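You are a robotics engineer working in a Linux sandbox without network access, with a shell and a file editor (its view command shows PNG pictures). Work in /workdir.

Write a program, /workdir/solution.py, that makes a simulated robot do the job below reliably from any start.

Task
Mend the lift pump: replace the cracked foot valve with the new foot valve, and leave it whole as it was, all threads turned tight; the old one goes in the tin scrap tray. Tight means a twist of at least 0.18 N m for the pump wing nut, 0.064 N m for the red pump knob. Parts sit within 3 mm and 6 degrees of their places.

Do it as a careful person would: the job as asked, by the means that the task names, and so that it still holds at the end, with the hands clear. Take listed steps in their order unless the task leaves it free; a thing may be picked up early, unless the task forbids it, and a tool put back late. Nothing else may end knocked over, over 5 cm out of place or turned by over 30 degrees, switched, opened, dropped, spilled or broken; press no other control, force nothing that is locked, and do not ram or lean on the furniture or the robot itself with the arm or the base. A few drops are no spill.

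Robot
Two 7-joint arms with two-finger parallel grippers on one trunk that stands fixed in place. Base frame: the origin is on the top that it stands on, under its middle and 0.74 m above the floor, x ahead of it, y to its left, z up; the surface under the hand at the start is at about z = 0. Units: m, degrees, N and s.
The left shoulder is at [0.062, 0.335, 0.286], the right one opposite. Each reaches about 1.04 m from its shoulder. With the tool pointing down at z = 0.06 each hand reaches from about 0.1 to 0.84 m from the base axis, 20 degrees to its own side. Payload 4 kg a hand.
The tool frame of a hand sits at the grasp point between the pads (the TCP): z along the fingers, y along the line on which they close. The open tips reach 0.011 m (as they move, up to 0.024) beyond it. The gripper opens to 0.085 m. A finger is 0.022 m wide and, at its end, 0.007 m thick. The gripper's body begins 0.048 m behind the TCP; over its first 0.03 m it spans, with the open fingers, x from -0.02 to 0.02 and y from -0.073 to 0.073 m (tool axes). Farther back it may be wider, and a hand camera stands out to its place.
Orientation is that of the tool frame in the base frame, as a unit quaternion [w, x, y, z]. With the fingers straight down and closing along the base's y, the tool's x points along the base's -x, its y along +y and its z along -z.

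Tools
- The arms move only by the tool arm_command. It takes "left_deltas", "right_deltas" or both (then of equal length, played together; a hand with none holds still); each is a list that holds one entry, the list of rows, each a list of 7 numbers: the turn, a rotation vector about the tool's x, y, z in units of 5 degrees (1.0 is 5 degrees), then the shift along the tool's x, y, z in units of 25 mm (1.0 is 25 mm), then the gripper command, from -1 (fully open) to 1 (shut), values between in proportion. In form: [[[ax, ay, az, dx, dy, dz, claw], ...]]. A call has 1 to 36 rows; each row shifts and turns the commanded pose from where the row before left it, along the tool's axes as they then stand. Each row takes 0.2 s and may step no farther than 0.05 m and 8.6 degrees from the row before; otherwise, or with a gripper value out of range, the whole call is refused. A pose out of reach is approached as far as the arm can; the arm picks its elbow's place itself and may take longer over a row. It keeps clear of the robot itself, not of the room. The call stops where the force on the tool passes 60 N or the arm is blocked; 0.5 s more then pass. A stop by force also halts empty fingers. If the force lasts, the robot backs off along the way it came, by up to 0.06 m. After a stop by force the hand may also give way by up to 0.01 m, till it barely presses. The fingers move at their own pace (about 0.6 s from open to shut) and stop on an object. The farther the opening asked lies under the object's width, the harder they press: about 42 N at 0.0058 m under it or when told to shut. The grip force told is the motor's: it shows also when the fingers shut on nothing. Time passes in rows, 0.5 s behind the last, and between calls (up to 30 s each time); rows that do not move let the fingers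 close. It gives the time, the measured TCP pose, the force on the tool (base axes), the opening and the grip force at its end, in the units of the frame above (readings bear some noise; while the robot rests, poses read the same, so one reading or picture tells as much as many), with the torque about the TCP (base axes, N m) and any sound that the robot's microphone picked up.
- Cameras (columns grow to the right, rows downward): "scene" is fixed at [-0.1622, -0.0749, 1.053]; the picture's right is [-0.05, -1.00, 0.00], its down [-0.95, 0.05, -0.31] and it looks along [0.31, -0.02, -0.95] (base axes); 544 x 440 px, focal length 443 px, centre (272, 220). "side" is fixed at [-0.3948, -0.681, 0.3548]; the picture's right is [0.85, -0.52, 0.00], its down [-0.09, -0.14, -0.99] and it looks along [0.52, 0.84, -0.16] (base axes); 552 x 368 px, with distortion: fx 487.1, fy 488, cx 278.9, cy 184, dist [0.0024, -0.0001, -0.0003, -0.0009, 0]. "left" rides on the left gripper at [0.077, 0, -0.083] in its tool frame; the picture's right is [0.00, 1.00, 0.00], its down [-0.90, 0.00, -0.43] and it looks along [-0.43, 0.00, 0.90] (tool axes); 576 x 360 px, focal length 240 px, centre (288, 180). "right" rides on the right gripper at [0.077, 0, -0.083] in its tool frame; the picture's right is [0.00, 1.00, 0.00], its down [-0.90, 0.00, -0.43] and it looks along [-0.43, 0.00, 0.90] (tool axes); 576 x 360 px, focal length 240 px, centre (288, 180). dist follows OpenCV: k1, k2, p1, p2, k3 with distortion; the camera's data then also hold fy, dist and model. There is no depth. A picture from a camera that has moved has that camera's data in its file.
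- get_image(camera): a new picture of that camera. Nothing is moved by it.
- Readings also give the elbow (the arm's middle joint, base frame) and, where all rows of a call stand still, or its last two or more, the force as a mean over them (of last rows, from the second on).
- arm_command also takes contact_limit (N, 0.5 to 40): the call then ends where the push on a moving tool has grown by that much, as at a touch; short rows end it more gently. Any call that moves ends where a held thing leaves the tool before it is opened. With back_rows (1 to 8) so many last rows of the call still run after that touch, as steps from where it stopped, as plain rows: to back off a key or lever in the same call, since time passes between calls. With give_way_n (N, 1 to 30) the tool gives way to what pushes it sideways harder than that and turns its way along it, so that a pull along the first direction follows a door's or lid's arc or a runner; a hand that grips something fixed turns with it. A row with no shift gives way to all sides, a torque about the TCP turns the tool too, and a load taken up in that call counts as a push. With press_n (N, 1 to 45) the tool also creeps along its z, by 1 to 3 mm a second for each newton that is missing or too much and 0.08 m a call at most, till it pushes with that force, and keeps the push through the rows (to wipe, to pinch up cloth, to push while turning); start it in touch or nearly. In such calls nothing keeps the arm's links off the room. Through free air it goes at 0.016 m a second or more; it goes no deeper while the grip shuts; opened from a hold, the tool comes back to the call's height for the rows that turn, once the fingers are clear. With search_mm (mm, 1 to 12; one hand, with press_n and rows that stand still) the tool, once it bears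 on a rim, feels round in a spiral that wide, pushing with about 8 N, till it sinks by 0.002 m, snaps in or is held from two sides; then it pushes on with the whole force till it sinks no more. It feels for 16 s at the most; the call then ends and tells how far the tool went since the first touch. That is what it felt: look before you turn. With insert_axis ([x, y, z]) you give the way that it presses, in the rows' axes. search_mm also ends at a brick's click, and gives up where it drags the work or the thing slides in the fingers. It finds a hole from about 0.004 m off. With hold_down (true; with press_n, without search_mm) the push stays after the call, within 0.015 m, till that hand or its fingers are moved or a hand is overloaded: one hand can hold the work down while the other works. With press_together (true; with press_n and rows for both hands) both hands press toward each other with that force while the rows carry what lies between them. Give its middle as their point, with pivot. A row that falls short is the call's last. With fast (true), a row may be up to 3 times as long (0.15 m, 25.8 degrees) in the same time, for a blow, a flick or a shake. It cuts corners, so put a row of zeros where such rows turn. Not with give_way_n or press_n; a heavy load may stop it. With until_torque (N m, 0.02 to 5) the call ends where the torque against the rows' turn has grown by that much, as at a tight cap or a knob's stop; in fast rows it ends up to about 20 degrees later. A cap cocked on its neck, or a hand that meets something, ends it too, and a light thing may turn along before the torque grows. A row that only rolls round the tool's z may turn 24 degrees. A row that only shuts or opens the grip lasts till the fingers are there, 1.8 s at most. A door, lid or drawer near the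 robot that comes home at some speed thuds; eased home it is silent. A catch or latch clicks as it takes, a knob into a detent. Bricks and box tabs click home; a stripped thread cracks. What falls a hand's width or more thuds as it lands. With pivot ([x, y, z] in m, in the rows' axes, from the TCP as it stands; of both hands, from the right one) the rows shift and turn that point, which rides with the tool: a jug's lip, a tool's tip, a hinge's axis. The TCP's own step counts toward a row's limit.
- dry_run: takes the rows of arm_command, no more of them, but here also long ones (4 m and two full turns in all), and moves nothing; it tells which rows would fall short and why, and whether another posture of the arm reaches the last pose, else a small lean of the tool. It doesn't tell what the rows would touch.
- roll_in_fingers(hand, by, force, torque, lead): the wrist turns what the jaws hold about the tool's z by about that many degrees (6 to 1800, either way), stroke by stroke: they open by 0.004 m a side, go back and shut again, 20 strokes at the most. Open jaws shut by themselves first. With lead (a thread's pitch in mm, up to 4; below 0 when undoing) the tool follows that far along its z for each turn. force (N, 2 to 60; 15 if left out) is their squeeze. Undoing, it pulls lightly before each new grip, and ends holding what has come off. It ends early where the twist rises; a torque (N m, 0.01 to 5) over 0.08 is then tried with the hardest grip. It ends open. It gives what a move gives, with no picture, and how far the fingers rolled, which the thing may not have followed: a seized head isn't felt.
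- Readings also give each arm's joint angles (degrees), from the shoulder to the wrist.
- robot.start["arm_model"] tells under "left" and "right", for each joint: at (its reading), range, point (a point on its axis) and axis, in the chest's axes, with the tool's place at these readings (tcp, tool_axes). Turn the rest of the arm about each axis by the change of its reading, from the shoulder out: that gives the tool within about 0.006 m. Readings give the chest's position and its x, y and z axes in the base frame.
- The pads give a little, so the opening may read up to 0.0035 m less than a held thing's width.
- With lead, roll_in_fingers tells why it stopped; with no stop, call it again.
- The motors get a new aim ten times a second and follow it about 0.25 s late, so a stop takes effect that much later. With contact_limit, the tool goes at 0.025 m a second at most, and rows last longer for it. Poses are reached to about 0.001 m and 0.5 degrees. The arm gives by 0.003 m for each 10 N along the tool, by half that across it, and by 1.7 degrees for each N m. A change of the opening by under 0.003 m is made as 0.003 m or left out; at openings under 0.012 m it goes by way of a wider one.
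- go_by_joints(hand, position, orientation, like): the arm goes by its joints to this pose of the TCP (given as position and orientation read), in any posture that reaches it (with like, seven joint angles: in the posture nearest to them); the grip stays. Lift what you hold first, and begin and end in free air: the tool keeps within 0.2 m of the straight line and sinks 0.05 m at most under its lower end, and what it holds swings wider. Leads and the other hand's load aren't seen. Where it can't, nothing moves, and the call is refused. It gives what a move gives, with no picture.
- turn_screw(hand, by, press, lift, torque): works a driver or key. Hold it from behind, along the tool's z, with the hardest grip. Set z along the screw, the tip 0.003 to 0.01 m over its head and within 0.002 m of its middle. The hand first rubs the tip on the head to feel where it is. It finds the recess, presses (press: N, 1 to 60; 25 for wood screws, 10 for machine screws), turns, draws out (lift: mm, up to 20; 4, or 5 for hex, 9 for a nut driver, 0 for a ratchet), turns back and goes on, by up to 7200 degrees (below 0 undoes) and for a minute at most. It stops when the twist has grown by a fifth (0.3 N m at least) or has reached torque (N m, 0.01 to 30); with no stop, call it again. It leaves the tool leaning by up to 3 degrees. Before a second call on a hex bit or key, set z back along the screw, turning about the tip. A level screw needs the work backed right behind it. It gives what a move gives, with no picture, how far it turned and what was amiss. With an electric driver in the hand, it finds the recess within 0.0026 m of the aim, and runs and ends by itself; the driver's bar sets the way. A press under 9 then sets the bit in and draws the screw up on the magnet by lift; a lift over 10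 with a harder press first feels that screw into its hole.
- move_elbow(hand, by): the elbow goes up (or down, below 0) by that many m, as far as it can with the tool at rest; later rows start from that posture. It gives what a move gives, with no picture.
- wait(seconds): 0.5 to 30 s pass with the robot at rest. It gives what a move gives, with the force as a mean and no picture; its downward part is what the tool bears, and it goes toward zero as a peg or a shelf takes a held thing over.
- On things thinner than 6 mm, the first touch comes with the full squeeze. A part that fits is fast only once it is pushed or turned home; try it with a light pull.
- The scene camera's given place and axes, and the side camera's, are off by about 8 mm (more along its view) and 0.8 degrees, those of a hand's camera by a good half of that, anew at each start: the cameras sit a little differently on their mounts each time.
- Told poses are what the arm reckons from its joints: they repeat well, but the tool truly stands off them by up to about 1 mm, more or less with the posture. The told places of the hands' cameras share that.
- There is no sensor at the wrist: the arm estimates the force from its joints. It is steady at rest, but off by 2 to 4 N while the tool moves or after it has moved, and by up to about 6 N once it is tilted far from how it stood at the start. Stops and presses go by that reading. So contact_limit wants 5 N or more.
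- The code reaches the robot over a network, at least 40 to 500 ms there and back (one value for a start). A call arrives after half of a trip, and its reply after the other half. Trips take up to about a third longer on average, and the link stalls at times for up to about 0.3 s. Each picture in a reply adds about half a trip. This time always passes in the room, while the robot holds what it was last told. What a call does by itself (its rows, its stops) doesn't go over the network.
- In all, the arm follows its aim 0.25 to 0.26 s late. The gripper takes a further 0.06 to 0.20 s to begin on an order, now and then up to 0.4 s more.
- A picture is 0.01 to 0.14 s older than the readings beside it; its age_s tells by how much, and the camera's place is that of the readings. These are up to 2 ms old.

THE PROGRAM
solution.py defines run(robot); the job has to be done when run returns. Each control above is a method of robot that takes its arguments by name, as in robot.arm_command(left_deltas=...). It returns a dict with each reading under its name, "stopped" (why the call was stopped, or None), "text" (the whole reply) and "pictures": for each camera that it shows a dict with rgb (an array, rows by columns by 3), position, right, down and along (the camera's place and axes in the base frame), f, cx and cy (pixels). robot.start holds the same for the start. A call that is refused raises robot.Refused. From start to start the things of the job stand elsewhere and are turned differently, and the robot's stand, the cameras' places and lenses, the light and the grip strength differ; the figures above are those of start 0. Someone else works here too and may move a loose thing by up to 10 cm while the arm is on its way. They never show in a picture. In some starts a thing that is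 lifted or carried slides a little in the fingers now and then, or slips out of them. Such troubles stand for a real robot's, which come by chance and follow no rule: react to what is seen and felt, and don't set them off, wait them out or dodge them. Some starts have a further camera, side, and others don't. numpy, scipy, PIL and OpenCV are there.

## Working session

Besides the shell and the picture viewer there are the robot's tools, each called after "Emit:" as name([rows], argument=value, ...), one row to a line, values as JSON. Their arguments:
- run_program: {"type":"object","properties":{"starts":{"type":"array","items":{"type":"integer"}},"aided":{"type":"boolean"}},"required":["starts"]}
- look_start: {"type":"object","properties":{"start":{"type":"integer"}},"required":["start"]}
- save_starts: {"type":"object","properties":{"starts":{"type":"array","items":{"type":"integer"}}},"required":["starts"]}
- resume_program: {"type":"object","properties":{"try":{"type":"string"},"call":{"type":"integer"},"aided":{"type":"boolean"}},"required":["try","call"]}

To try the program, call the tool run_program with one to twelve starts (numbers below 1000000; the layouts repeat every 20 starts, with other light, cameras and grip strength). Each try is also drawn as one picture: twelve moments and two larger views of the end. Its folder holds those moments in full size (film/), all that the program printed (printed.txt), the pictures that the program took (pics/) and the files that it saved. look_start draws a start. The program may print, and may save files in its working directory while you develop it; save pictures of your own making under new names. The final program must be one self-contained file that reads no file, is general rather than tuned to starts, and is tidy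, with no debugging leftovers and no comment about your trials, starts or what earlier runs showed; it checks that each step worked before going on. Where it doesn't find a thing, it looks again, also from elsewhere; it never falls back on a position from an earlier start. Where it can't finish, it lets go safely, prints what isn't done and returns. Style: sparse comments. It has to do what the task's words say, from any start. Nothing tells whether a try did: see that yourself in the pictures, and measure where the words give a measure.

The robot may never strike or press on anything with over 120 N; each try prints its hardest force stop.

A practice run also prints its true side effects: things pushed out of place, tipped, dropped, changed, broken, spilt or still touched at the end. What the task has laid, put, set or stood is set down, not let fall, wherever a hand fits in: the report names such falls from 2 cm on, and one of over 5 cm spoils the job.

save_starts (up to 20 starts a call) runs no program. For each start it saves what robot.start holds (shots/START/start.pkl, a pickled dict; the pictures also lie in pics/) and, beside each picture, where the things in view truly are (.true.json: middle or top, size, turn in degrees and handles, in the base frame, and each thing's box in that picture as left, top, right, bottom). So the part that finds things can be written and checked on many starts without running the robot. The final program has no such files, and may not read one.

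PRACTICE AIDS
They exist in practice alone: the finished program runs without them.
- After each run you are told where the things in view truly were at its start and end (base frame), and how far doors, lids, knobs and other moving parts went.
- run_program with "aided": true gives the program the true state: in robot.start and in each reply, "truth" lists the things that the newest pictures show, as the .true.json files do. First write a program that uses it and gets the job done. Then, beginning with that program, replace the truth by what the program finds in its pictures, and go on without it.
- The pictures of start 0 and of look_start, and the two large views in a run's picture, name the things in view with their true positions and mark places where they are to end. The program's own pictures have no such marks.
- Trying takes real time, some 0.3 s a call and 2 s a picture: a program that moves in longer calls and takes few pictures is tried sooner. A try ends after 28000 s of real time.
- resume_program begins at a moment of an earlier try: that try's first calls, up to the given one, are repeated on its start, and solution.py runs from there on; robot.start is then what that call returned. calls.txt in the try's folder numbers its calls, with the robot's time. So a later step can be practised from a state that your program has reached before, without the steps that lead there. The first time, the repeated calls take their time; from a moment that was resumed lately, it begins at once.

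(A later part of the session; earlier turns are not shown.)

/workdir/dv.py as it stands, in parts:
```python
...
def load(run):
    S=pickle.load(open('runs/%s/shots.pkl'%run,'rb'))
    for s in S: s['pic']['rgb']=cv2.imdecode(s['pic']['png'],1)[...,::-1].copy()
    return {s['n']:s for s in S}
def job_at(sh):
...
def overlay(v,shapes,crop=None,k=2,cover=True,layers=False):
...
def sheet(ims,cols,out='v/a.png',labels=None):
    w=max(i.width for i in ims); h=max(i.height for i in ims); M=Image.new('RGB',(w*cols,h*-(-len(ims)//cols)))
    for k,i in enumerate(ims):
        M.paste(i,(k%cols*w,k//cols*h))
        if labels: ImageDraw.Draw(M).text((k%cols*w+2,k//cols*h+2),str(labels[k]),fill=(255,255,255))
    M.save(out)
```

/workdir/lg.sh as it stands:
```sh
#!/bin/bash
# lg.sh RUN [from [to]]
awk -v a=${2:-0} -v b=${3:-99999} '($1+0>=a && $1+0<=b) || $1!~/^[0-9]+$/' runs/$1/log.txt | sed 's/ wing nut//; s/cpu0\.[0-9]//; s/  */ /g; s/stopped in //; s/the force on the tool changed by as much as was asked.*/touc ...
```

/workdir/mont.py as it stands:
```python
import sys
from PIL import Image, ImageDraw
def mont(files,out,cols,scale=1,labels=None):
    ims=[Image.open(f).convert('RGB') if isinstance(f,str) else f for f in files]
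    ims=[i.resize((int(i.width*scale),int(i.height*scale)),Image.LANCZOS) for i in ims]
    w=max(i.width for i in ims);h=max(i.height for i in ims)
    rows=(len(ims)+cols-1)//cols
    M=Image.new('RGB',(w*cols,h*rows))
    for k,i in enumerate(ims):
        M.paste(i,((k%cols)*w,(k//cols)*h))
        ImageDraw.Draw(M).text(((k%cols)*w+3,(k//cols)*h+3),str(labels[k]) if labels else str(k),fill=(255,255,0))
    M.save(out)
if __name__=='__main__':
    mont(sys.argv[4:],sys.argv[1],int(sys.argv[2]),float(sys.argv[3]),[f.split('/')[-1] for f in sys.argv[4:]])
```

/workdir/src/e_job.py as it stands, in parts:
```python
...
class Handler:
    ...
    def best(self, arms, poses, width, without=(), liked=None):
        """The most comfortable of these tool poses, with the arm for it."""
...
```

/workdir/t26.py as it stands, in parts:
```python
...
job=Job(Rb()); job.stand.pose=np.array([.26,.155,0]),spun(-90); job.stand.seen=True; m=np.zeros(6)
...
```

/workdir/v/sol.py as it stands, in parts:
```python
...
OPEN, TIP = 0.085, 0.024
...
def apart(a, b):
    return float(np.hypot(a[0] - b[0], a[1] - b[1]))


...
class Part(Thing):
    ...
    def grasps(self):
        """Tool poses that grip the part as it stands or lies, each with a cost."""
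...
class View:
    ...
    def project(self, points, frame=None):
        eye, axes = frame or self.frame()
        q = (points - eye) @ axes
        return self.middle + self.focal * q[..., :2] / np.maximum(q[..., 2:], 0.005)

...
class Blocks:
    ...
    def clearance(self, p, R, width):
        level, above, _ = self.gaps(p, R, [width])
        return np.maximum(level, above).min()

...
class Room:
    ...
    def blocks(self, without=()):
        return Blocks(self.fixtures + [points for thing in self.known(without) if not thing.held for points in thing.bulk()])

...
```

```bash
cd /workdir && ./lg.sh 042_start239 | head -130 | cut -c1-200; cat seq.py; ls runs/042_start239 runs/042_start239/pics | head -60
```

```text
0 0s == step 0 survey
3 6s dry: left hand would fall short: row 9, 10, 11, 12, 13, 14, 15, 16, 17, 18, 19, 20, 21, 22, 23, 24, 25 (row 9: joint 6, 7 at its end (1 is at the shoulder); short by
8 18s match 0.90 of 7 pump
20 38s match 0.92 of 2 pump
20 38s match 0.92 of 1 pump
20 38s match 0.72 of 18 first
20 38s match 0.72 of 18 second
20 38s match 0.64 of 7 leaflet
20 38s match 0.87 of 2 new valve
20 38s tray 0.50 [357. 292. 0.]
23 47s tray 0.92 [356. 288. 0.]
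23 47s find_tray | r g85.1 F[-1 0 -1] cpu2.9
23 47s survey | r g85.1 F[-1 0 -1] cpu6.7
23 47s pump [260.4 105.1 0. ] y-90 t0 ERR [ 0.4 0.1 -0. ] dy0.0 (true y-90 t0) True
23 47s scrap tray [355.6 288.2 0. ] y120 t0 ERR [2.6 1.2 0. ] dy2.0 (true y-62 t0) True
23 47s leaflet [616.3 90.8 0. ] y-89 t0 ERR [1.3 2.8 0. ] dy0.1 (true y-89 t0) True
23 47s new valve [ 370.9 -149.8 0. ] y-33 t0 ERR [0.9 2.2 0. ] dy-30.1 (true y-3 t0) True
23 47s first [260.4 49.1 142. ] y-90 t0 ERR [ 0.4 0.1 -0. ] dy0.0 (true y-90 t0) True
23 47s second [260.4 161.1 142. ] y-90 t0 ERR [ 0.4 0.1 -0. ] dy0.0 (true y-90 t0) True
23 47s mounts {'scene': [6.2, -0.0, 1.0, -0.7, -0.6, 0.5], 'left': [0.0, 0.0, 0.0, 0.0, 0.0, 0.0], 'right': [0.5, -0.2, -3.0, -0.6, -0.3, 0.2]}
23 47s == step 1 take_off first
33 80s match 0.85 of 1 first
33 80s examine 1.0 first [260.5 48.9 147.9] y-140 t0 ERR [ 0.5 -0.1 -0.1] dy-0.8 (true y-139 t0) | r g33.9 F[1 0 0] 
36 85s grip first [260.5 49. 147.9] y-140 t0 ERR [ 0.5 0. -0.1] dy-0.8 (true y-139 t0) | r g14.7 F[0 2 0] 
38 89s pull 1.0 first [259.8 49.2 152.1] y-48 t0 ERR [-0.1 0.2 4.1] dy-89.0 (true y-139 t0) | r g14.7 F[ 1 -2 -3] 
42 95s match 0.87 of 1 first
42 95s check_grip first [379.4 105. 30.3] y178 t0 ERR [ 0.3 -0.1 0.3] dy-1.8 (true y-180 t0) | r g14.7 F[ 0 -1 -2] 
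44 99s stop: row 1 (right): touch
44 99s lower -0.0002 first [ 3.800e+02 1.054e+02 -2.000e-01] y180 t0 ERR [ 1.1 0.4 -30.2] dy-0.1 (true y-180 t0) | r g14.7 F[ 1 -1 1] 
46 101s release first [380. 105.4 0. ] y180 t0 ERR [ 1. 0.4 -30. ] dy-0.1 (true y-180 t0) | r g33.9 F[ 1 0 -3] 
47 101s match 0.94 of 1 first
47 101s examine 1.0 first [379.8 106. 0. ] y-178 t0 ERR [-0.2 -0. 0. ] dy-0.2 (true y-178 t0) | r g33.9 F[ 1 0 -3] 
47 101s == step 2 take_off second
57 133s match 0.91 of 1 second
57 133s examine 1.0 second [260. 160.6 147.9] y-126 t0 ERR [ 0. -0.4 -0.1] dy-0.7 (true y-125 t0) | r g33.9 F[ 1 -1 -2] 
60 139s grip second [260.2 160.8 147.9] y-126 t0 ERR [ 0.2 -0.2 -0.1] dy-0.7 (true y-125 t0) | r g14.7 F[0 0 2] 
62 142s pull 1.0 second [259.8 160.8 152.4] y-48 t0 ERR [-0.2 -0.2 4.4] dy76.8 (true y-125 t0) | r g14.7 F[ 0 -1 -3] 
66 148s match 0.90 of 1 second
66 148s check_grip second [380.7 30.8 28.6] y-119 t0 ERR [-0.3 -0.2 -0.4] dy0.1 (true y-119 t0) | r g14.7 F[ 1 -1 0] 
68 152s stop: row 1 (right): touch
68 152s lower -0.0007 second [380.4 30.5 -0.7] y-120 t0 ERR [ -0.6 -0.5 -29.7] dy-0.7 (true y-119 t0) | r g14.7 F[ 0 -2 0] 
70 154s release second [380.4 30.5 0. ] y-120 t0 ERR [ -0.6 -0.5 -29. ] dy-0.7 (true y-119 t0) | r g33.9 F[ 1 0 -2] 
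71 154s match 0.93 of 1 second
71 154s examine 1.0 second [380.4 30.5 0. ] y-120 t0 ERR [0.4 0.5 0. ] dy-0.4 (true y-120 t0) | r g33.9 F[ 1 0 -2] 
71 154s == step 3 take_off plunger
74 158s match 0.85 of 1 plunger
74 158s examine 1.0 plunger [260.6 105. 52. ] y-90 t0 ERR [0.6 0. 0. ] dy-0.3 (true y-90 t0) | r g64.6 F[ 2 0 -2] 
77 163s grip plunger [260.6 105. 52. ] y-90 t0 ERR [0.6 0. 0. ] dy-0.3 (true y-90 t0) | r g37.8 F[0 0 1] 
78 164s pull 1.0 plunger [259.8 105.3 59.7] y-90 t0 ERR [0.2 0.3 7.7] dy-0.3 (true y-90 t0) | r g37.8 F[ 0 0 -5] 
82 169s match 0.93 of 1 plunger
82 169s check_grip plunger [ 259.2 -105. 30.9] y-104 t0 ERR [0.7 0. 0.9] dy-0.4 (true y-104 t0) | r g37.8 F[ 0 1 -5] 
84 172s stop: row 1 (right): touch
84 172s lower 0.0007 plunger [ 260.4 -104.8 0.7] y-105 t0 ERR [ 1.5 0.3 -29.3] dy-1.2 (true y-104 t0) | r g37.8 F[ 0 -1 -3] 
86 175s release plunger [ 260.4 -104.8 0. ] y-105 t0 ERR [ 1.4 0.2 -30. ] dy-1.2 (true y-104 t0) | r g65.3 F[-1 0 -2] 
87 175s match 0.91 of 1 plunger
87 175s examine 1.0 plunger [ 260.3 -105.4 0. ] y-105 t0 ERR [ 0.3 -0.4 0. ] dy-0.2 (true y-105 t0) | r g65.3 F[-1 0 -2] 
87 175s == step 4 take_off barrel
90 181s match 0.72 of 1 barrel
90 181s examine 1.0 barrel [259.3 105.1 30. ] y-89 t0 ERR [-0.2 -0.1 0. ] dy0.7 (true y-90 t0) | r g75.2 F[ 1 -1 -2] 
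93 187s grip barrel [259.3 105.1 30. ] y-89 t0 ERR [-0.2 -0.1 0. ] dy0.7 (true y-90 t0) | r g49.9 F[-1 0 -2] 
94 188s pull 1.0 barrel [258.7 104.8 35.9] y-89 t0 ERR [-0.8 -0.5 5.9] dy0.9 (true y-90 t0) | r g49.9 F[-2 0 -9] 
98 192s match 0.91 of 1 barrel
98 192s check_grip barrel [424.7 -62.8 28.8] y-124 t2 ERR [-0.4 -0.2 -0.6] dy1.8 (true y-126 t0) | r g49.9 F[ 0 0 -4] 
100 196s stop: row 1 (right): touch
100 196s lower -0.0003 barrel [ 4.256e+02 -5.960e+01 -3.000e-01] y-125 t0 ERR [ 0.6 1.6 -29.3] dy1.0 (true y-126 t0) | r g49.9 F[ 0 0 -4] 
102 198s release barrel [425.6 -59.6 0. ] y-125 t0 ERR [ 0.6 1.6 -29. ] dy1.0 (true y-126 t0) | r g75.5 F[ 1 0 -2] 
103 198s match 0.89 of 1 barrel
103 198s examine 1.0 barrel [425.8 -59.8 0. ] y-126 t0 ERR [ 0. -0.4 0. ] dy0.1 (true y-126 t0) | r g75.5 F[ 1 0 -2] 
103 198s == step 5 scrap
106 203s match 0.77 of 1 cracked valve
106 203s examine 1.0 cracked valve [260.4 104.6 30. ] y-90 t0 ERR [ 0.4 -0.4 0. ] dy0.0 (true y-90 t0) | r g45.4 F[ 1 -1 -1] 
109 208s grip cracked valve [260.4 104.6 30. ] y-90 t0 ERR [ 0.4 -0.4 0. ] dy0.0 (true y-90 t0) | r g17.6 F[1 1 1] 
110 209s pull 1.0 cracked valve [260. 104.5 38.2] y-90 t0 ERR [ 0. -0.5 8.2] dy-0.0 (true y-90 t0) | r g17.6 F[ 1 0 -2] 
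113 211s stop: row 1 (right): the held thing left the tool
116 216s recover | r g12.2 F[ 0 0 -2] 
119 219s match 0.70 of 7 cracked valve
119 219s match 0.27 of 1 cracked valve
128 232s match 0.70 of 7 cracked valve
128 232s match 0.70 of 7 cracked valve
128 232s match 0.70 of 3 cracked valve
128 232s match 0.68 of 1 cracked valve
128 232s study 1.0 cracked valve [260.8 105.4 46.6] y-160 t112 ERR [ 1.3 -3. -3.5] dy6.0 (true y-166 t89) | r g84.8 F[-1 -1 1] cpu2.8
128 232s hunt cracked valve [260.8 105.4 46.6] y-160 t112 ERR [ 1.3 -3. -3.5] dy6.0 (true y-166 t89) | r g84.8 F[-1 -1 1] cpu3.1
131 241s match 0.79 of 1 cracked valve
131 241s examine 1.0 cracked valve [259.3 105.2 46.6] y-170 t112 ERR [ 1.6 -2.7 -3.5] dy-4.4 (true y-166 t89) | r g44.8 F[0 0 2] 
134 243s match 0.76 of 1 cracked valve
134 243s examine 1.0 cracked valve [259.7 105.8 46.6] y-168 t112 ERR [ 1.5 -2.3 -3.5] dy-1.9 (true y-166 t89) | r g44.8 F[-1 -1 2] 
136 248s stop: row 2 (right): touch
136 248s grip RAISED Retry the fingers missed the cracked valve
139 252s recover | r g57.3 F[-1 0 0] 
142 256s match 0.70 of 7 cracked valve
142 256s match 0.30 of 1 cracked valve
151 269s match 0.70 of 7 cracked valve
151 269s match 0.70 of 7 cracked valve
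151 269s match 0.70 of 3 cracked valve
151 269s match 0.68 of 1 cracked valve
151 269s study 1.0 cracked valve [260.8 105.1 46.6] y-160 t112 ERR [ 1.3 -3.3 -3.5] dy6.0 (true y-166 t89) | r g85.1 F[ 0 0 -1] cpu2.4
151 269s hunt cracked valve [260.8 105.1 46.6] y-160 t112 ERR [ 1.3 -3.3 -3.5] dy6.0 (true y-166 t89) | r g85.1 F[ 0 0 -1] cpu2.7
154 278s match 0.79 of 1 cracked valve
154 278s examine 1.0 cracked valve [259.1 105.1 46.6] y-171 t112 ERR [ 1.5 -2.8 -3.5] dy-5.0 (true y-166 t89) | r g45.1 F[ 0 -1 1] 
157 280s match 0.79 of 1 cracked valve
157 280s examine 1.0 cracked valve [259.1 105.5 46.6] y-171 t112 ERR [ 1.5 -2.5 -3.5] dy-4.7 (true y-166 t89) | r g45.1 F[-2 -1 0] 
159 285s stop: row 2 (right): touch
159 285s grip RAISED Retry the fingers missed the cracked valve
162 289s recover | r g57.6 F[ 0 1 -1] 
165 293s match 0.68 of 7 cracked valve
165 293s match 0.25 of 1 cracked valve
174 306s match 0.70 of 7 cracked valve
174 306s match 0.70 of 7 cracked valve
174 306s match 0.70 of 3 cracked valve
174 306s match 0.69 of 1 cracked valve
174 306s study 1.0 cracked valve [260.7 105.3 46.6] y-160 t112 ERR [ 1.2 -3.1 -3.5] dy6.0 (true y-166 t89) | r g85.1 F[ 0 -1 0] cpu2.6
174 306s hunt cracked valve [260.7 105.3 46.6] y-160 t112 ERR [ 1.2 -3.1 -3.5] dy6.0 (true y-166 t89) | r g85.1 F[ 0 -1 0] cpu2.9
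177 315s match 0.79 of 1 cracked valve
177 315s examine 1.0 cracked valve [259.1 105.1 46.6] y-170 t112 ERR [ 1.4 -2.8 -3.5] dy-4.2 (true y-166 t89) | r g45.1 F[0 0 1] 
180 317s match 0.78 of 1 cracked valve
180 317s examine 1.0 cracked valve [259.1 105.3 46.6] y-170 t112 ERR [ 1.4 -2.7 -3.5] dy-4.3 (true y-166 t89) | r g45.1 F[ 0 -1 0] 
182 322s stop: row 2 (right): touch
182 322s grip RAISED Retry the fingers missed the cracked valve
185 327s recover | r g57.6 F[0 0 0] 
188 330s match 0.70 of 7 cracked valve
188 330s match 0.30 of 1 cracked valve
197 343s match 0.69 of 7 cracked valve
197 343s match 0.69 of 7 cracked valve
197 343s match 0.69 of 3 cracked valve
197 343s match 0.67 of 1 cracked valve
197 343s study 1.0 cracked valve [260.8 105.1 46.6] y-160 t112 ERR [ 1.4 -3.3 -3.5] dy5.9 (true y-166 t89) | r g85.1 F[0 0 0] cpu2.7
197 343s hunt cracked valve [260.8 105.1 46.6] y-160 t112 ERR [ 1.4 -3.3 -3.5] dy5.9 (true y-166 t89) | r g85.1 F[0 0 0] cpu3.0
200 352s match 0.80 of 1 cracked valve
200 352s examine 1.0 cracked valve [259.1 105.1 46.6] y-170 t112 ERR [ 1.3 -2.8 -3.5] dy-4.3 (true y-166 t89) | r g45.1 F[ 1 -2 -2] 
"""seq.py RUN from to [crop]: montage of the pictures taken between two call numbers"""
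import sys,glob
from PIL import Image
from mont import mont
run,a,b=sys.argv[1],int(sys.argv[2]),int(sys.argv[3])
calls=[l.split() for l in open('runs/%s/calls.txt'%run)]
gi=[(int(c[0]),c[1]) for c in calls if c[3]=='get_image']
fs=[f for f in sorted(glob.glob('runs/%s/pics/*.png'%run)) if '/000_' not in f]
assert len(fs)==len(gi),(len(fs),len(gi))
sel=[(f,'%d %ss'%g) for f,g in zip(fs,gi) if a<=g[0]<=b]
crop=eval(sys.argv[4]) if len(sys.argv)>4 else None
ims=[Image.open(f).convert('RGB') for f,_ in sel]
if crop: ims=[i.crop(crop) for i in ims]
w=ims[0].width; k=float(sys.argv[5]) if len(sys.argv)>5 else .66
mont(ims,'v/a.png',int(1540/(w*k)),k,[l for _,l in sel])
print(' '.join('%s%s'%(c[0],{'arm_command':'A','dry_run':'d','get_image':'I'}.get(c[3],c[3]))+('(%.1f)'%(float(c[1])-float(p[1])) if c[3]=='arm_command' else '') for p,c in zip(calls,calls[1:]) if a<=int(c[0])<=b))
runs/042_start239:
calls.txt
film
film.png
log.txt
pics
printed.txt
shots.pkl
snaps.pkl
solution.py

runs/042_start239/pics:
000_left.json
000_left.png
000_right.json
000_right.png
000_scene.json
000_scene.png
000_side.json
000_side.png
010_scene.json
010_scene.png
018_right.json
018_right.png
021_right.json
021_right.png
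025_right.json
025_right.png
029_right.json
029_right.png
043_right.json
043_right.png
055_right.json
055_right.png
061_right.json
061_right.png
075_right.json
075_right.png
086_right.json
086_right.png
091_right.json
091_right.png
095_right.json
095_right.png
104_right.json
104_right.png
110_right.json
110_right.png
113_right.json
113_right.png
122_right.json
122_right.png
128_right.json
128_right.png
131_right.json
131_right.png
146_right.json
146_right.png
149_right.json
149_right.png
```

```bash
cd /workdir && python3 seq.py 042_start239 104 142 && cat src/d_room.py
```

```text
104d 105A(3.6) 106I 107A(1.1) 108A(2.7) 109A(1.3) 110A(1.0) 111A(1.5) 112d 113A(0.7) 114A(1.2) 115A(0.9) 116wait 117d 118A(3.2) 119I 120d 121A(2.1) 122I 123d 124A(3.9) 125I 126d 127A(4.4) 128I 129d 130A(5.9) 131I 132d 133A(1.1) 134I 135A(1.1) 136A(3.5) 137A(1.1) 138A(1.3) 139wait 140d 141A(3.6) 142I


FAN = np.array([heading(a) for a in range(0, 360, 15)])
BODY = [turned((0.05, 0), (0.05, 0.07)), box(0.18, 0.06, 0, 0.12, x=-0.02), box(0.14, 0.04, 0, 1.0, x=-0.07),
        *[turned((0.065, 0), (0.065, 0.75), x=0.06, y=y) for y in (0.33, -0.33)]]
WALL = box(2.0, 0.5, 0, 1.0, y=0.76)


def hand_balls(width):
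    balls = [(0, 0, -0.11, 0.04), (0, 0, -0.17, 0.048), (0, 0, -0.24, 0.048), (0, 0, -0.31, 0.055), (0.05, 0, -0.1, 0.022), (0.085, 0, -0.09, 0.025)]
    for s in (1, -1):
        balls += [(0, s * (width / 2 + 0.004), 0.013, 0.011), (0, s * (width / 2 + 0.008), -0.008, 0.013),
                  (0, s * (width / 3 + 0.026), -0.035, 0.02), (0, s * 0.05, -0.065, 0.022), (0.07, s * 0.025, -0.18, 0.03)]
    return np.array(balls)


class Blocks:
    """Shapes as upright prisms, each given by its top and by how far it extends in the fan's directions."""

    def __init__(self, shapes):
        self.extent = np.array([(points @ FAN.T).max(0) for points in shapes])
        self.top = np.array([points[:, 2].max() for points in shapes])

    def beside(self, points):
        return ((points @ FAN.T)[:, None] - self.extent).max(2)

    def gaps(self, p, R, widths, load=None):
        """Level and upright gaps between each piece of the hand or its load and each block, and the lowest point."""
        balls = np.vstack([hand_balls(width) for width in widths])
        centres, carried = p + balls[:, :3] @ R.T, load.bulk_in(p, R) if load else []
        near = np.vstack([centres @ FAN.T - balls[:, 3:]] + [(points @ FAN.T).min(0) for points in carried])
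        bottoms = np.append(centres[:, 2] - balls[:, 3], [points[:, 2].min() for points in carried])
        return (near[:, None] - self.extent).max(2), bottoms[:, None] - self.top, bottoms.min()

    def clearance(self, p, R, width):
        level, above, _ = self.gaps(p, R, [width])
        return np.maximum(level, above).min()

    def rise(self, p, R, widths, load=None):
        """How far the tool has to rise from this pose to pass safely over what is under it."""
        level, above, lowest = self.gaps(p, R, widths, load)
        return max(0, 0.02 - above[(level < 0.015) & (self.top < 0.5)].min(initial=1), 0.03 - lowest)


class Room:
    def __init__(self, stand, things):
        self.stand, self.things = stand, [stand, *things]

    def known(self, without=()):
        return [thing for thing in self.things if thing.seen and thing not in without]

    @property
    def fixtures(self):
        """The robot's own stand, and the wall behind the pump."""
        return BODY + [self.stand.p + WALL @ self.stand.R.T] * self.stand.seen

    def blocks(self, without=()):
        return Blocks(self.fixtures + [points for thing in self.known(without) if not thing.held for points in thing.bulk()])

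    def holds(self, points, margin=0.0):
        """Whether the points lie on the work table, which is narrowest on the side of the spout."""
        if not self.stand.seen:
            return np.hypot(points[..., 0], points[..., 1]) < 0.9
        q = (points - self.stand.p) @ self.stand.R
        off_body = Blocks(BODY).beside(points.reshape(-1, 3)).min(1).reshape(q.shape[:-1]) > 0
        return (q[..., 1] > margin - 0.35) & (np.abs(q[..., :2]).max(-1) < 0.58 - margin) & off_body

    def surface(self, spot):
        """The height of the table, plate or tray floor at this place."""
        blocks = self.blocks([thing for thing in self.things if isinstance(thing, Part)])
        return blocks.top[(blocks.beside(spot[None])[0] < -0.005) & (blocks.top <= SEAT_Z)].max(initial=0)

    def floors(self, spot_at):
        """The heights that a thing may rest on, given where it would be at each height."""
        blocks = self.blocks()
        tops = [top for k, top in enumerate(blocks.top) if k >= len(self.fixtures) and blocks.beside(spot_at(top)[None])[0, k] < 0]
        return [z for z in (0.0, *sorted(tops)[-2:]) if z > self.surface(spot_at(z)) - 0.001]

    def route(self, arm, goal, goal_R, width):
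        """Stops round the shoulder from the arm's aim to the goal, no higher than what is on the way demands."""
        ends = []
        for p, R in ((arm.aim, arm.aim_R), (goal, goal_R)):
            az = bearing(p - arm.shoulder)
            ends.append(np.array([apart(p, arm.shoulder), az, az + arm.sign * (arm.roll(p, R) - 180), p[2], *yaw_lean(R @ DOWN)[1]]))
        a, b = ends
        swept = np.hypot(b[0] - a[0], np.radians(b[1] - a[1]) * max(a[0], b[0]))
        n = max(1, int(np.ceil(max(swept / 0.035, np.hypot(b[2] - a[2], np.linalg.norm(b[4:] - a[4:])) / 7.8))))
        blocks, widths, poses, need = self.blocks(), [arm.gap] if arm.load else np.linspace(arm.gap, width, 3), [], []
        for t in np.linspace(0, 1, n + 1):
            r, az, yaw, z, *lean = a + (b - a) * t
            R = turn(lean) @ upright(yaw)
            p = at(arm.shoulder + r * heading(az), z)
            poses.append((p, R))
            need.append(z + blocks.rise(arm.within_reach(p, R), R, widths, arm.load))
        heights = np.minimum(np.maximum.accumulate(need), np.maximum.accumulate(need[::-1])[::-1])
        padded = np.pad(heights, 1, mode='edge')
        heights = np.maximum(heights, np.maximum(padded[:-2], padded[2:]) - 0.015)
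        stops = [(arm.within_reach(at(p, z), R), R, width) for (p, R), z in zip(poses, heights)]
        if heights[0] > a[3] + 0.01:
            stops.insert(0, (*stops[0][:2], arm.width))
        if heights[-1] > b[3] + 0.002:
            stops += [stops[-1], (arm.within_reach(goal, goal_R), goal_R, width)]
        return stops

    def free_spot(self, part, arms):
        """The place nearest the pump where the part can stand with room for these arms' hands around it."""
        grid = np.dstack([*np.mgrid[-0.42:0.421:0.015, -0.42:0.421:0.015], np.zeros((57, 57))]).reshape(-1, 3) + self.stand.p
        grid, blocks = grid[self.holds(grid, 0.13)], self.blocks([part])
        room = np.select([np.arange(len(blocks.top)) < len(self.fixtures), blocks.top > 0.06], [0.14, 0.08], 0.06) + 0.04 * part.tall
        cost = np.linalg.norm(grid - self.stand.p, axis=1) + 10 * np.maximum(room - blocks.beside(grid), 0).max(1) + 10 * np.maximum(0.05 - grid[:, 0], 0)
        for arm in arms:
            cost += 20 * np.maximum(np.abs(np.hypot(*(grid - arm.shoulder)[:, :2].T) - 0.455) - 0.155, 0)
        return grid[np.argmin(cost)]

    def far_spot(self, arm, lean):
        """A place and a tool pose, pointing away from the shoulder, for setting a part down with the hand almost level."""
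        blocks, ranked = self.blocks(), []
        for az in range(-20, 91, 5):
            R = upright(180 + arm.sign * az, lean)
            for r in np.arange(0.3, 0.6, 0.02) + WRIST * np.sin(np.radians(lean)):
                spot = at(arm.shoulder + r * heading(arm.sign * az), 0)
                tool = spot + UP * arm.load.waist
                if self.holds(spot, 0.1) and arm.reaches(tool, R) and arm.reaches(tool + 0.2 * UP, R):
                    free = min(blocks.clearance(tool, R, arm.load.opening), blocks.beside(spot[None]).min() - (0.09 if arm.load.tall else 0.05))
                    ranked.append((r - 10 * min(free, 0.03), len(ranked), free, spot, R))
        if not ranked or min(ranked)[2] < 0:
            raise Failed('there is no room to stand the %s up' % arm.load.name)
        return min(ranked)[3:]
```

View /workdir/v/a.png

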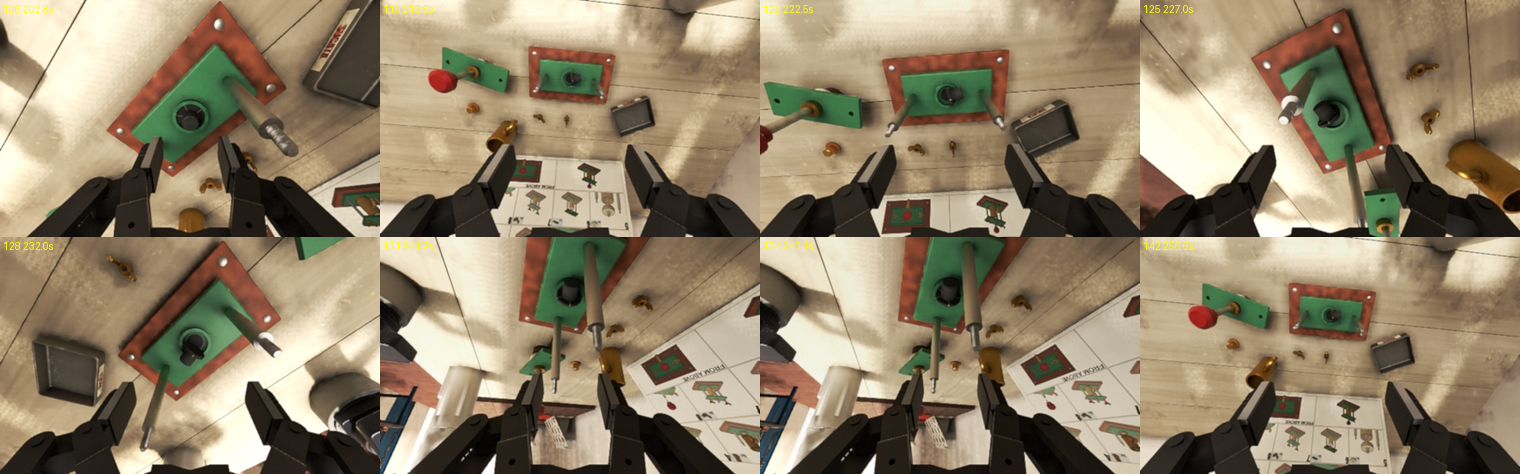

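```bash
cd /workdir && cat dv.py | head -60; sed -n 130,140p runs/042_start239/calls.txt | cut -c1-400; cat src/z_dev.py | head -120
```

```text
"""helpers for dev shots"""
import numpy as np, cv2, pickle, types, sys
from PIL import Image, ImageDraw
from mont import mont
exec(''.join(open('src/%s.py'%n).read() for n in ('a_base','b_parts','c_eyes','d_room','e_job')))
class Rb:
    Refused=Exception
    start={s+k:v for s in('left','right') for k,v in(('_orientation',[1,0,0,0]),('_position',[0,0,0]),('_wrist_force',[0,0,0]),('_finger_gap',0),('_joint angles',[0]*7),('_elbow',[0,0,0]))}; start['stopped']=None
    def get_image(s,camera): return dict(pictures={camera:s.pic})
def load(run):
    S=pickle.load(open('runs/%s/shots.pkl'%run,'rb'))
    for s in S: s['pic']['rgb']=cv2.imdecode(s['pic']['png'],1)[...,::-1].copy()
    return {s['n']:s for s in S}
def job_at(sh):
    rb=Rb(); job=Job(rb); S=pickle.loads(sh['state'])
    for t,d in zip(job.room.things,S['things']):
        keep=t.shapes; t.__dict__.update(d)
        if not isinstance(t,Plunger): t.shapes=keep
    for a,d in zip(job.arms,S['arms']): a.__dict__.update(d,load=next((t for t in job.room.things if t.name==d['load']),None))
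    by={a.side:a for a in job.arms}; job.eyes.mounts.update(S['mounts']); job.worker,job.active=by.get(S['worker']),by.get(S['active'])
    rb.pic=sh['pic']; v=job.eyes.look(by.get(sh['side'])); v.rgb=sh['pic']['rgb']
    return job,v
def overlay(v,shapes,crop=None,k=2,cover=True,layers=False):
    src=v.rgb
    if layers:
        c=v.colours; src=np.clip((c[...,0:1]*(0,200,0)+c[...,1:2]*(220,0,0)+c[...,2:3]*(230,200,0)+c[...,3:4]*(120,120,255)+v.glare[...,None]*(90,90,90)),0,255).astype(np.uint8)
    im=cv2.resize(src,None,fx=k,fy=k,interpolation=cv2.INTER_CUBIC)
    for pts,c in list(shapes)+([(p,5) for p in v.cover] if cover else []):
        h=cv2.convexHull(np.round(np.clip(v.project(pts)*k-.5,-3e4,3e4)*8).astype(np.int32))
        cv2.polylines(im,[h],True,[(255,255,0),(0,255,255),(0,0,255),(255,0,255),(255,255,255),(255,0,0)][c],1,cv2.LINE_AA,3)
    if crop is not None: x,y,w,h=[int(c*k) for c in crop]; im=im[max(y,0):max(y,0)+h,max(x,0):max(x,0)+w]
    return Image.fromarray(im)
def around(v,thing,r=50):
    c=v.project(thing.p+thing.R@centre_of(thing.points)); return (c[0]-r,c[1]-r,2*r,2*r)
def sheet(ims,cols,out='v/a.png',labels=None):
    w=max(i.width for i in ims); h=max(i.height for i in ims); M=Image.new('RGB',(w*cols,h*-(-len(ims)//cols)))
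    for k,i in enumerate(ims):
        M.paste(i,(k%cols*w,k//cols*h))
        if labels: ImageDraw.Draw(M).text((k%cols*w+2,k//cols*h+2),str(labels[k]),fill=(255,255,255))
    M.save(out)
130 241.0 s arm_command
131 241.2 s get_image
132 241.7 s dry_run
133 242.8 s arm_command
134 243.1 s get_image
135 244.2 s arm_command
136 247.7 s arm_command
137 248.8 s arm_command
138 250.1 s arm_command
139 252.3 s wait
140 252.7 s dry_run


import base64, pickle, time, traceback
SNAP = None
HOOK = None
LOG = open('log.txt', 'w')


class Spy:
    def __init__(s, robot):
        s.r, s.n, s.t, s.truth, s.shots, s.job, s.snaps, s.tag = robot, 0, 0, None, [], None, {}, ''
        s.start, s.Refused, s.last = robot.start, robot.Refused, {}

    def __getattr__(s, name):
        def f(**k):
            try:
                r = getattr(s.r, name)(**k)
            except s.Refused as e:
                s.n += 1
                log('REFUSED', name, str(e)[:300])
                raise
            s.n += 1
            s.t, s.reply = r.get('time_s', s.t), r if 'right_position' in r else getattr(s, 'reply', None)
            if name == 'get_image':
                s.truth, pic = r.get('truth'), dict(r['pictures'][k['camera']])
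                pic['png'] = cv2.imencode('.png', pic.pop('rgb')[..., ::-1])[1]
                arm = next((a for a in s.job.arms if a.side == k['camera']), None)
                for o in s.truth or []:
                    if 'centre' in o and 'nut' not in o['name']:
                        old = s.last.get(o['name'])
                        if old and apart(old['centre'], o['centre']) > 0.006 and abs(old['centre'][2] - o['centre'][2]) < 0.03 and max(old['foot_top_z'][0], o['foot_top_z'][0]) < 0.002:
                            log('MOVED?', o['name'], old['centre'], old['yaw'], old['tilt'], o['centre'], o['yaw'], o['tilt'])
                        s.last[o['name']] = o
                s.shots.append(dict(n=s.n, tag=s.tag, side=k['camera'], pic=pic, truth=s.truth, state=state(s.job), t=s.t,
                                    p=arm and arm.p, R=arm and arm.R, gap=arm and arm.gap))
            elif r.get('stopped'):
                log('   stop:', r['stopped'][:150])
            if name == 'dry_run' and any('short' in key for key in r):
                log('   dry:', r['text'][:300].replace('\n', ' '))
            heard = re.search(r'(?i)(sound|heard|microphone)[^\n]*', r.get('text', '')) if name != 'get_image' else None
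            if heard:
                log('   sound:', heard.group(0)[:100])
            return r
        return f


def log(*a):
    print(SPY.n, '%.0fs' % SPY.t, *a, file=LOG, flush=True)


def state(job):
    keep = lambda o, skip: {k: v for k, v in o.__dict__.items() if k not in skip}
    return pickle.dumps(dict(things=[keep(t, ()) for t in job.room.things], arms=[dict(keep(a, ('robot', 'load')), load=a.load and a.load.name) for a in job.arms],
                             mounts=job.eyes.mounts, worker=job.worker and job.worker.side, active=job.active and job.active.side))


def restore(job, blob):
    S = pickle.loads(blob)
    for t, d in zip(job.room.things, S['things']):
        t.__dict__.update(d)
    for a, d in zip(job.arms, S['arms']):
        a.__dict__.update(d, load=next((t for t in job.room.things if t.name == d['load']), None))
    by = {a.side: a for a in job.arms}
    job.eyes.mounts.update(S['mounts'])
    job.worker, job.active = by.get(S['worker']), by.get(S['active'])


def off(thing):
    key = {'pump': 'pump cover', 'scrap tray': 'tin scrap tray', 'cracked valve': 'cracked', 'new valve': 'new foot', 'barrel': 'barrel',
           'plunger': 'pump plunger', 'leaflet': 'leaflet'}.get(thing.name, 'wing nut')
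    me = '%s %s y%.0f t%.0f' % (thing.name, np.round(thing.p * 1000, 1), thing.yaw, tilt(thing.R))
    c = [o for o in SPY.truth or [] if key in o['name'] and 'centre' in o]
    if not c:
        return me
    o = min(c, key=lambda o: np.linalg.norm(o['centre'] - thing.p))
    mid = thing.p + thing.R @ {'barrel': (0, -0.0195, 0.045), 'plunger': (0, 0, 0.067), 'wing nut': (0, 0, 0.011), 'cracked': (0, 0, 0.011), 'new foot': (0, 0, 0.011),
                               'pump plunger': (0, 0, 0.067), 'pump cover': (0, 0, 0.142), 'tin scrap tray': (0, 0, 0.012), 'leaflet': (0, 0, 0.133)}[key]
    yaw = next((q['yaw'] for q in SPY.truth if 'cover' in q['name']), o['yaw']) if thing.name == 'plunger' else o['yaw']
    return me + ' ERR %s dy%.1f (true y%.0f t%.0f)' % (np.round((mid - o['centre']) * 1000, 1), wrap(thing.yaw - yaw, 180), yaw, o['tilt'])


def traced(cls, name):
    inner = getattr(cls, name)

    def outer(self, *a, **k):
        part = next((x for x in a if isinstance(x, Thing)), None) or next((x.load for x in a if isinstance(x, Arm)), None)
        SPY.tag, t0 = name + ' ' + (part.name if part else ''), time.process_time()
        try:
            r = inner(self, *a, **k)
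        except Exception as e:
            log(name, 'RAISED', type(e).__name__, e)
            raise
        arm = self.active
        log(name, '->', round(float(r), 4) if isinstance(r, (bool, float, np.bool_)) else '', off(part) if part else '',
            '| %s g%.1f F%s' % (arm.side[0], arm.gap * 1000, np.round(arm.force).astype(int)) if arm else '', 'cpu%.1f' % (time.process_time() - t0))
        if name == 'survey':
            for t in (self.stand, self.tray, self.leaflet, self.new, *self.nuts):
                log('  ', off(t), t.seen)
            log('   mounts', {k: np.round(m * [1e3, 1e3, 1e3, 1, 1, 1], 1).tolist() for k, m in self.eyes.mounts.items()})
        if HOOK:
            HOOK(self, name, part)
        return r
    outer.__name__ = name
    setattr(cls, name, outer)


for name in ('survey', 'hunt', 'study', 'examine', 'grip', 'check_grip', 'lower', 'release', 'stand_up', 'recover', 'find_tray', 'pull', 'insert',
             'cover_is_down', 'press_cover', 'start_thread', 'fasten', 'spin_down', 'push_wing'):
    traced(Job, name)
_best, _tray, _attempt = Eyes.best, Eyes.tray, Job.attempt


def best(self, things, views):
    r = _best(self, things, views)
    if r[1]:
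        log('     match %.2f of %d %s' % (r[0], len(things), r[1].name))
    return r


def tray(self, *a):
```

```bash
cd /workdir && cat src/a_base.py
```

```text
"""Mends the lift pump: strips it, swaps the foot valve, and builds it up again with its wing nuts tight."""
import copy
import re
from itertools import chain, islice, product

import cv2
import numpy as np
from scipy.spatial.transform import Rotation

UP = np.array([0.0, 0.0, 1.0])
DOWN = np.diag([-1.0, 1.0, -1.0])
OPEN, TIP = 0.085, 0.024
UPPER, FORE, WRIST = 0.4208, 0.3143, 0.3095
NEAR, FAR = 0.25, 0.718
SHORT = 'the arm falls short'


class Failed(Exception):
    """A step that cannot be done."""


class Retry(Failed):
    """A step that went wrong and can be begun again."""


def turn(vector):
    return Rotation.from_rotvec(np.radians(vector)).as_matrix()


def turn_of(R):
    return np.degrees(Rotation.from_matrix(R).as_rotvec())


def spun(yaw):
    return turn(UP * yaw)


def upright(yaw, lean=0.0):
    return spun(yaw) @ DOWN @ turn([0, lean, 0])


def heading(deg):
    return np.array([np.cos(np.radians(deg)), np.sin(np.radians(deg)), 0.0])


def bearing(v):
    return float(np.degrees(np.arctan2(v[1], v[0])))


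def wrap(deg, span=360.0):
    return (deg + span / 2) % span - span / 2


def at(p, z):
    return np.array([p[0], p[1], z])


def apart(a, b):
    return float(np.hypot(a[0] - b[0], a[1] - b[1]))


def angle_of(cosine):
    return float(np.degrees(np.arccos(np.clip(cosine, -1, 1))))


def tilt(R):
    return angle_of(R[2, 2])


def yaw_lean(R):
    """Splits an orientation into a turn about the vertical and a following lean."""
    axis = np.cross(UP, R[:, 2])
    lean = axis / max(np.linalg.norm(axis), 1e-9) * tilt(R)
    return bearing((turn(-lean) @ R)[:, 0]), lean


def nearest_on(a, b, p):
    return a + (b - a) * np.clip((p - a) @ (b - a) / max((b - a) @ (b - a), 1e-12), 0, 1)


class Arm:
    """One arm. `aim` is the commanded pose, from which rows are reckoned; `p` and `R` are the measured one."""

    def __init__(self, robot, side):
        self.robot, self.side = robot, side
        self.sign = 1 if side == 'right' else -1
        self.shoulder = np.array([0.062, -0.335 * self.sign, 0.286])
        self.width, self.load, self.folded, self.calibrated = OPEN, None, False, False
        self.note(robot.start)
        self.aim, self.aim_R, self.free_moves, self.rows_done = self.p, self.R, 0, 0

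    def note(self, reply):
        w, x, y, z = reply[self.side + '_orientation']
        self.p, self.R = np.array(reply[self.side + '_position'], float), Rotation.from_quat([x, y, z, w]).as_matrix()
        self.force, self.gap, self.joints, self.elbow = (reply[self.side + key] for key in ('_wrist_force', '_finger_gap', '_joint angles', '_elbow'))
        if self.load:
            self.load.pose = self.load.pose_in(self.p, self.R)
        return reply['stopped']

    @property
    def yaw(self):
        return yaw_lean(self.R @ DOWN)[0]

    def roll(self, p, R):
        """The last joint's angle at this pose, with the elbow straight up."""
        return wrap(180 + self.sign * (yaw_lean(R @ DOWN)[0] - bearing(p - self.shoulder)))

    def posture(self, p, R):
        """The joint angles for this pose with the elbow straight up."""
        wrist = p - WRIST * R[:, 2] - self.shoulder
        far, out = np.linalg.norm(wrist), heading(bearing(wrist))
        upper = angle_of(wrist[2] / far) - angle_of((UPPER**2 + far**2 - FORE**2) / (2 * UPPER * far))
        elbow = 180 - angle_of((UPPER**2 + FORE**2 - far**2) / (2 * UPPER * FORE))
        axis = np.cross(UP, out)
        forearm = turn(axis * (upper + elbow)) @ UP
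        bend = np.copysign(angle_of(forearm @ R[:, 2]), np.cross(forearm, R[:, 2]) @ axis)
        return [self.sign * bearing(out), upper, 0, elbow, 0, bend, self.roll(p, R)]

    def within_reach(self, p, R):
        """The nearest place at this height, on the line from the shoulder, that the arm gets to."""
        wrist = p - WRIST * R[:, 2] - self.shoulder
        level = np.hypot(*wrist[:2])
        return p + heading(bearing(wrist)) * (np.clip(level, NEAR, np.sqrt(max(FAR**2 - wrist[2]**2, NEAR**2))) - level)

    def reaches(self, p, R):
        return apart(self.within_reach(p, R), p) < 1e-6 and abs(self.posture(p, R)[5]) < 113 and abs(self.roll(p, R)) < 160

    def rows(self, stops, step):
        """Rows through the stops (place, orientation, opening), each with the pose that it aims at."""
        p, R, out = self.aim, self.aim_R, []
        for goal, goal_R, width in stops:
            p0, R0, spin = p, R, turn_of(R.T @ goal_R)
            n = max(1, int(np.ceil(max(np.linalg.norm(goal - p) / step, np.linalg.norm(spin) / 8.3) - 0.01)))
            for k in range(1, n + 1):
                shift = np.round(R.T @ (p0 + (goal - p0) * k / n - p), 4)
                twist = np.round(turn_of(R.T @ R0 @ turn(spin * k / n)), 1)
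                p, R = p + R @ shift, R @ turn(twist)
                out.append(([*map(float, twist / 5), *map(float, shift / 0.025), float(1 - 2 * width / OPEN)], p, R, width))
        return out

    def follow(self, stops, step=0.045, rehearse=False, lag=0.012, **options):
        """Moves through the stops; returns why the move was cut short, or None."""
        rows = self.rows(stops, step)
        for first in range(0, len(rows), 36):
            part = rows[first:first + 36]
            deltas = {self.side + '_deltas': [[row[0] for row in part]]}
            if rehearse and self.side + ' hand would fall short' in self.robot.dry_run(**deltas):
                return SHORT
            why = self.note(self.robot.arm_command(**deltas, **options))
            last = re.search(r'row (\d+)', why or '')
            n = min(int(last.group(1)), len(part)) if last else len(part)
            line = [self.aim] + [row[1] for row in part]
            _, self.aim, self.aim_R, self.width = part[n - 1]
            self.rows_done = first + n
            if why and "on the row's line" in why:
                near = [nearest_on(line[i - 1], line[i], self.p) for i in range(max(1, n - 3), n + 1)]
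                self.aim, self.free_moves = min(near, key=lambda q: np.linalg.norm(q - self.p)), 0
            elif why or 'press_n' in options:
                self.aim, self.aim_R, self.free_moves = self.p, self.R, 0
            elif np.linalg.norm(self.p - self.aim) > lag:
                self.aim, self.aim_R, self.free_moves, why = self.p, self.R, 0, SHORT
            self.mind_load(why)
            if why:
                return why
        return None

    def mind_load(self, why):
        if self.load and (self.gap < 0.002 or 'left the tool' in (why or '')):
            part, self.load = self.load, None
            part.held, part.seen = None, False
            raise Retry('the %s slipped out' % part.name)

    def go(self, p=None, R=None, width=None, **options):
        return self.follow([(self.aim if p is None else p, self.aim_R if R is None else R,
                             self.width if width is None else width)], **options)

    def settle(self):
        """In free air: draws the reckoned aim toward the measured pose, and keeps the elbow up."""
        self.free_moves += 1
        gain = max(1 / self.free_moves, 0.2)
        self.aim, self.aim_R = self.aim + gain * (self.p - self.aim), turn(gain * turn_of(self.R @ self.aim_R.T)) @ self.aim_R
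        sag = self.shoulder[2] + UPPER * np.cos(np.radians(self.posture(self.p, self.R)[1])) - self.elbow[2]
        if sag > 0.04:
            self.mind_load(self.note(self.robot.move_elbow(hand=self.side, by=float(sag))))

    def swing(self, p, R):
        x, y, z, w = map(float, Rotation.from_matrix(R).as_quat())
        why = self.note(self.robot.go_by_joints(hand=self.side, position=[*map(float, p)], orientation=[w, x, y, z],
                                                like=[*map(float, self.posture(p, R))]))
        self.aim, self.aim_R, self.free_moves = (self.p, self.R, 0) if why else (p, R, 4)
        self.mind_load(why)
        if why:
            raise Retry('the arm was stopped: ' + why)

    # The arm folds and unfolds straight ahead of its shoulder, so that the elbow never swings out sideways.
    @property
    def ready(self):
        return at(self.shoulder + [0.33, 0, 0], 0.40), upright(180)

    def fold(self):
        R = upright(180, 65)
        self.swing(at(self.shoulder + [0.14, 0, 0], 0.74) + WRIST * R[:, 2], R)
        self.folded = True

    def unfold(self):
        self.swing(*self.ready)
        self.folded = False
```

```bash
cd /workdir && cat > t32.py <<'EOF'
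from dv import *
S=load('042_start239')
for n in (131,134):
    sh=S[n]; job,v=job_at(sh)
    arm=job.active
    print(n,'p',sh['p'],'z',np.round(sh['R'][:,2],3),'y',np.round(sh['R'][:,1],3))
    print([o for o in sh['truth'] if 'cracked' in o['name']])
    part=job.old
    print(part.p,part.R[:,2],part.lowest)
    around=[t for t in job.room.things if t is part or apart(t.p,part.p)<0.01 and isinstance(t,Part)]
    part.seen=True
    a,p,R=job.best(job.arms,part.grasps(),part.opening,around,None)
    print(a.side,p,R[:,2],R[:,1],'tips',p+TIP*R[:,2], job.room.blocks(around).clearance(p,R,part.opening))
ims=[]
for n in (125,128,134):
    sh=S[n]; job,v=job_at(sh)
    c=v.project(np.array([0.26,0.105,0.04]))
    ims.append(overlay(v,[],(c[0]-50,c[1]-50,100,100),5,cover=False))
sheet(ims,3)
EOF
python3 t32.py; cat runs/042_start239/printed.txt | head
```

```text
131 p [0.2514 0.1314 0.1767] z [ 0.199 -0.551 -0.81 ] y [ 0.94   0.341 -0.001]
[{'name': 'cracked foot valve', 'centre': [0.256, 0.118, 0.046], 'size': [0.032, 0.032, 0.022], 'yaw': -166.0, 'tilt': 89, 'foot_top_z': [0.026, 0.066]}]
[0.26076076 0.10544701 0.046586  ] [-0.31764137  0.87107627 -0.37460659] 0.03000000000000001
right [0.25127537 0.13145906 0.05738205] [ 0.20136773 -0.55221603 -0.80901699] [0.93948602 0.34258725 0.        ] tips [0.25610819 0.11820587 0.03796564] -0.0034306268103329596
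134 p [0.2528 0.1317 0.1767] z [ 0.199 -0.551 -0.81 ] y [ 0.94   0.341 -0.001]
[{'name': 'cracked foot valve', 'centre': [0.256, 0.118, 0.046], 'size': [0.032, 0.032, 0.022], 'yaw': -166.0, 'tilt': 89, 'foot_top_z': [0.026, 0.066]}]
[0.25926151 0.10524491 0.046586  ] [-0.15499569  0.91413688 -0.37460659] 0.030000000000000013
right [0.25269982 0.13203844 0.05738205] [ 0.19739783 -0.55364754 -0.80901699] [0.94192146 0.33583325 0.        ] tips [0.25743737 0.1187509  0.03796564] -0.0026077998362336735
Trying again: the cracked valve slipped out
Trying again: the fingers missed the cracked valve
Trying again: the fingers missed the cracked valve
Trying again: the fingers missed the cracked valve
Trying again: the fingers missed the cracked valve
Trying again: the fingers missed the cracked valve
Trying again: the fingers missed the cracked valve
Trying again: the fingers missed the cracked valve
Stopped, as it went wrong too often. Not done: put the cracked valve in the tray; put in the new valve; put in the barrel; put on the plunger and cover; tighten the first wing nut; tighten the second wing nut; take the hand away.
```

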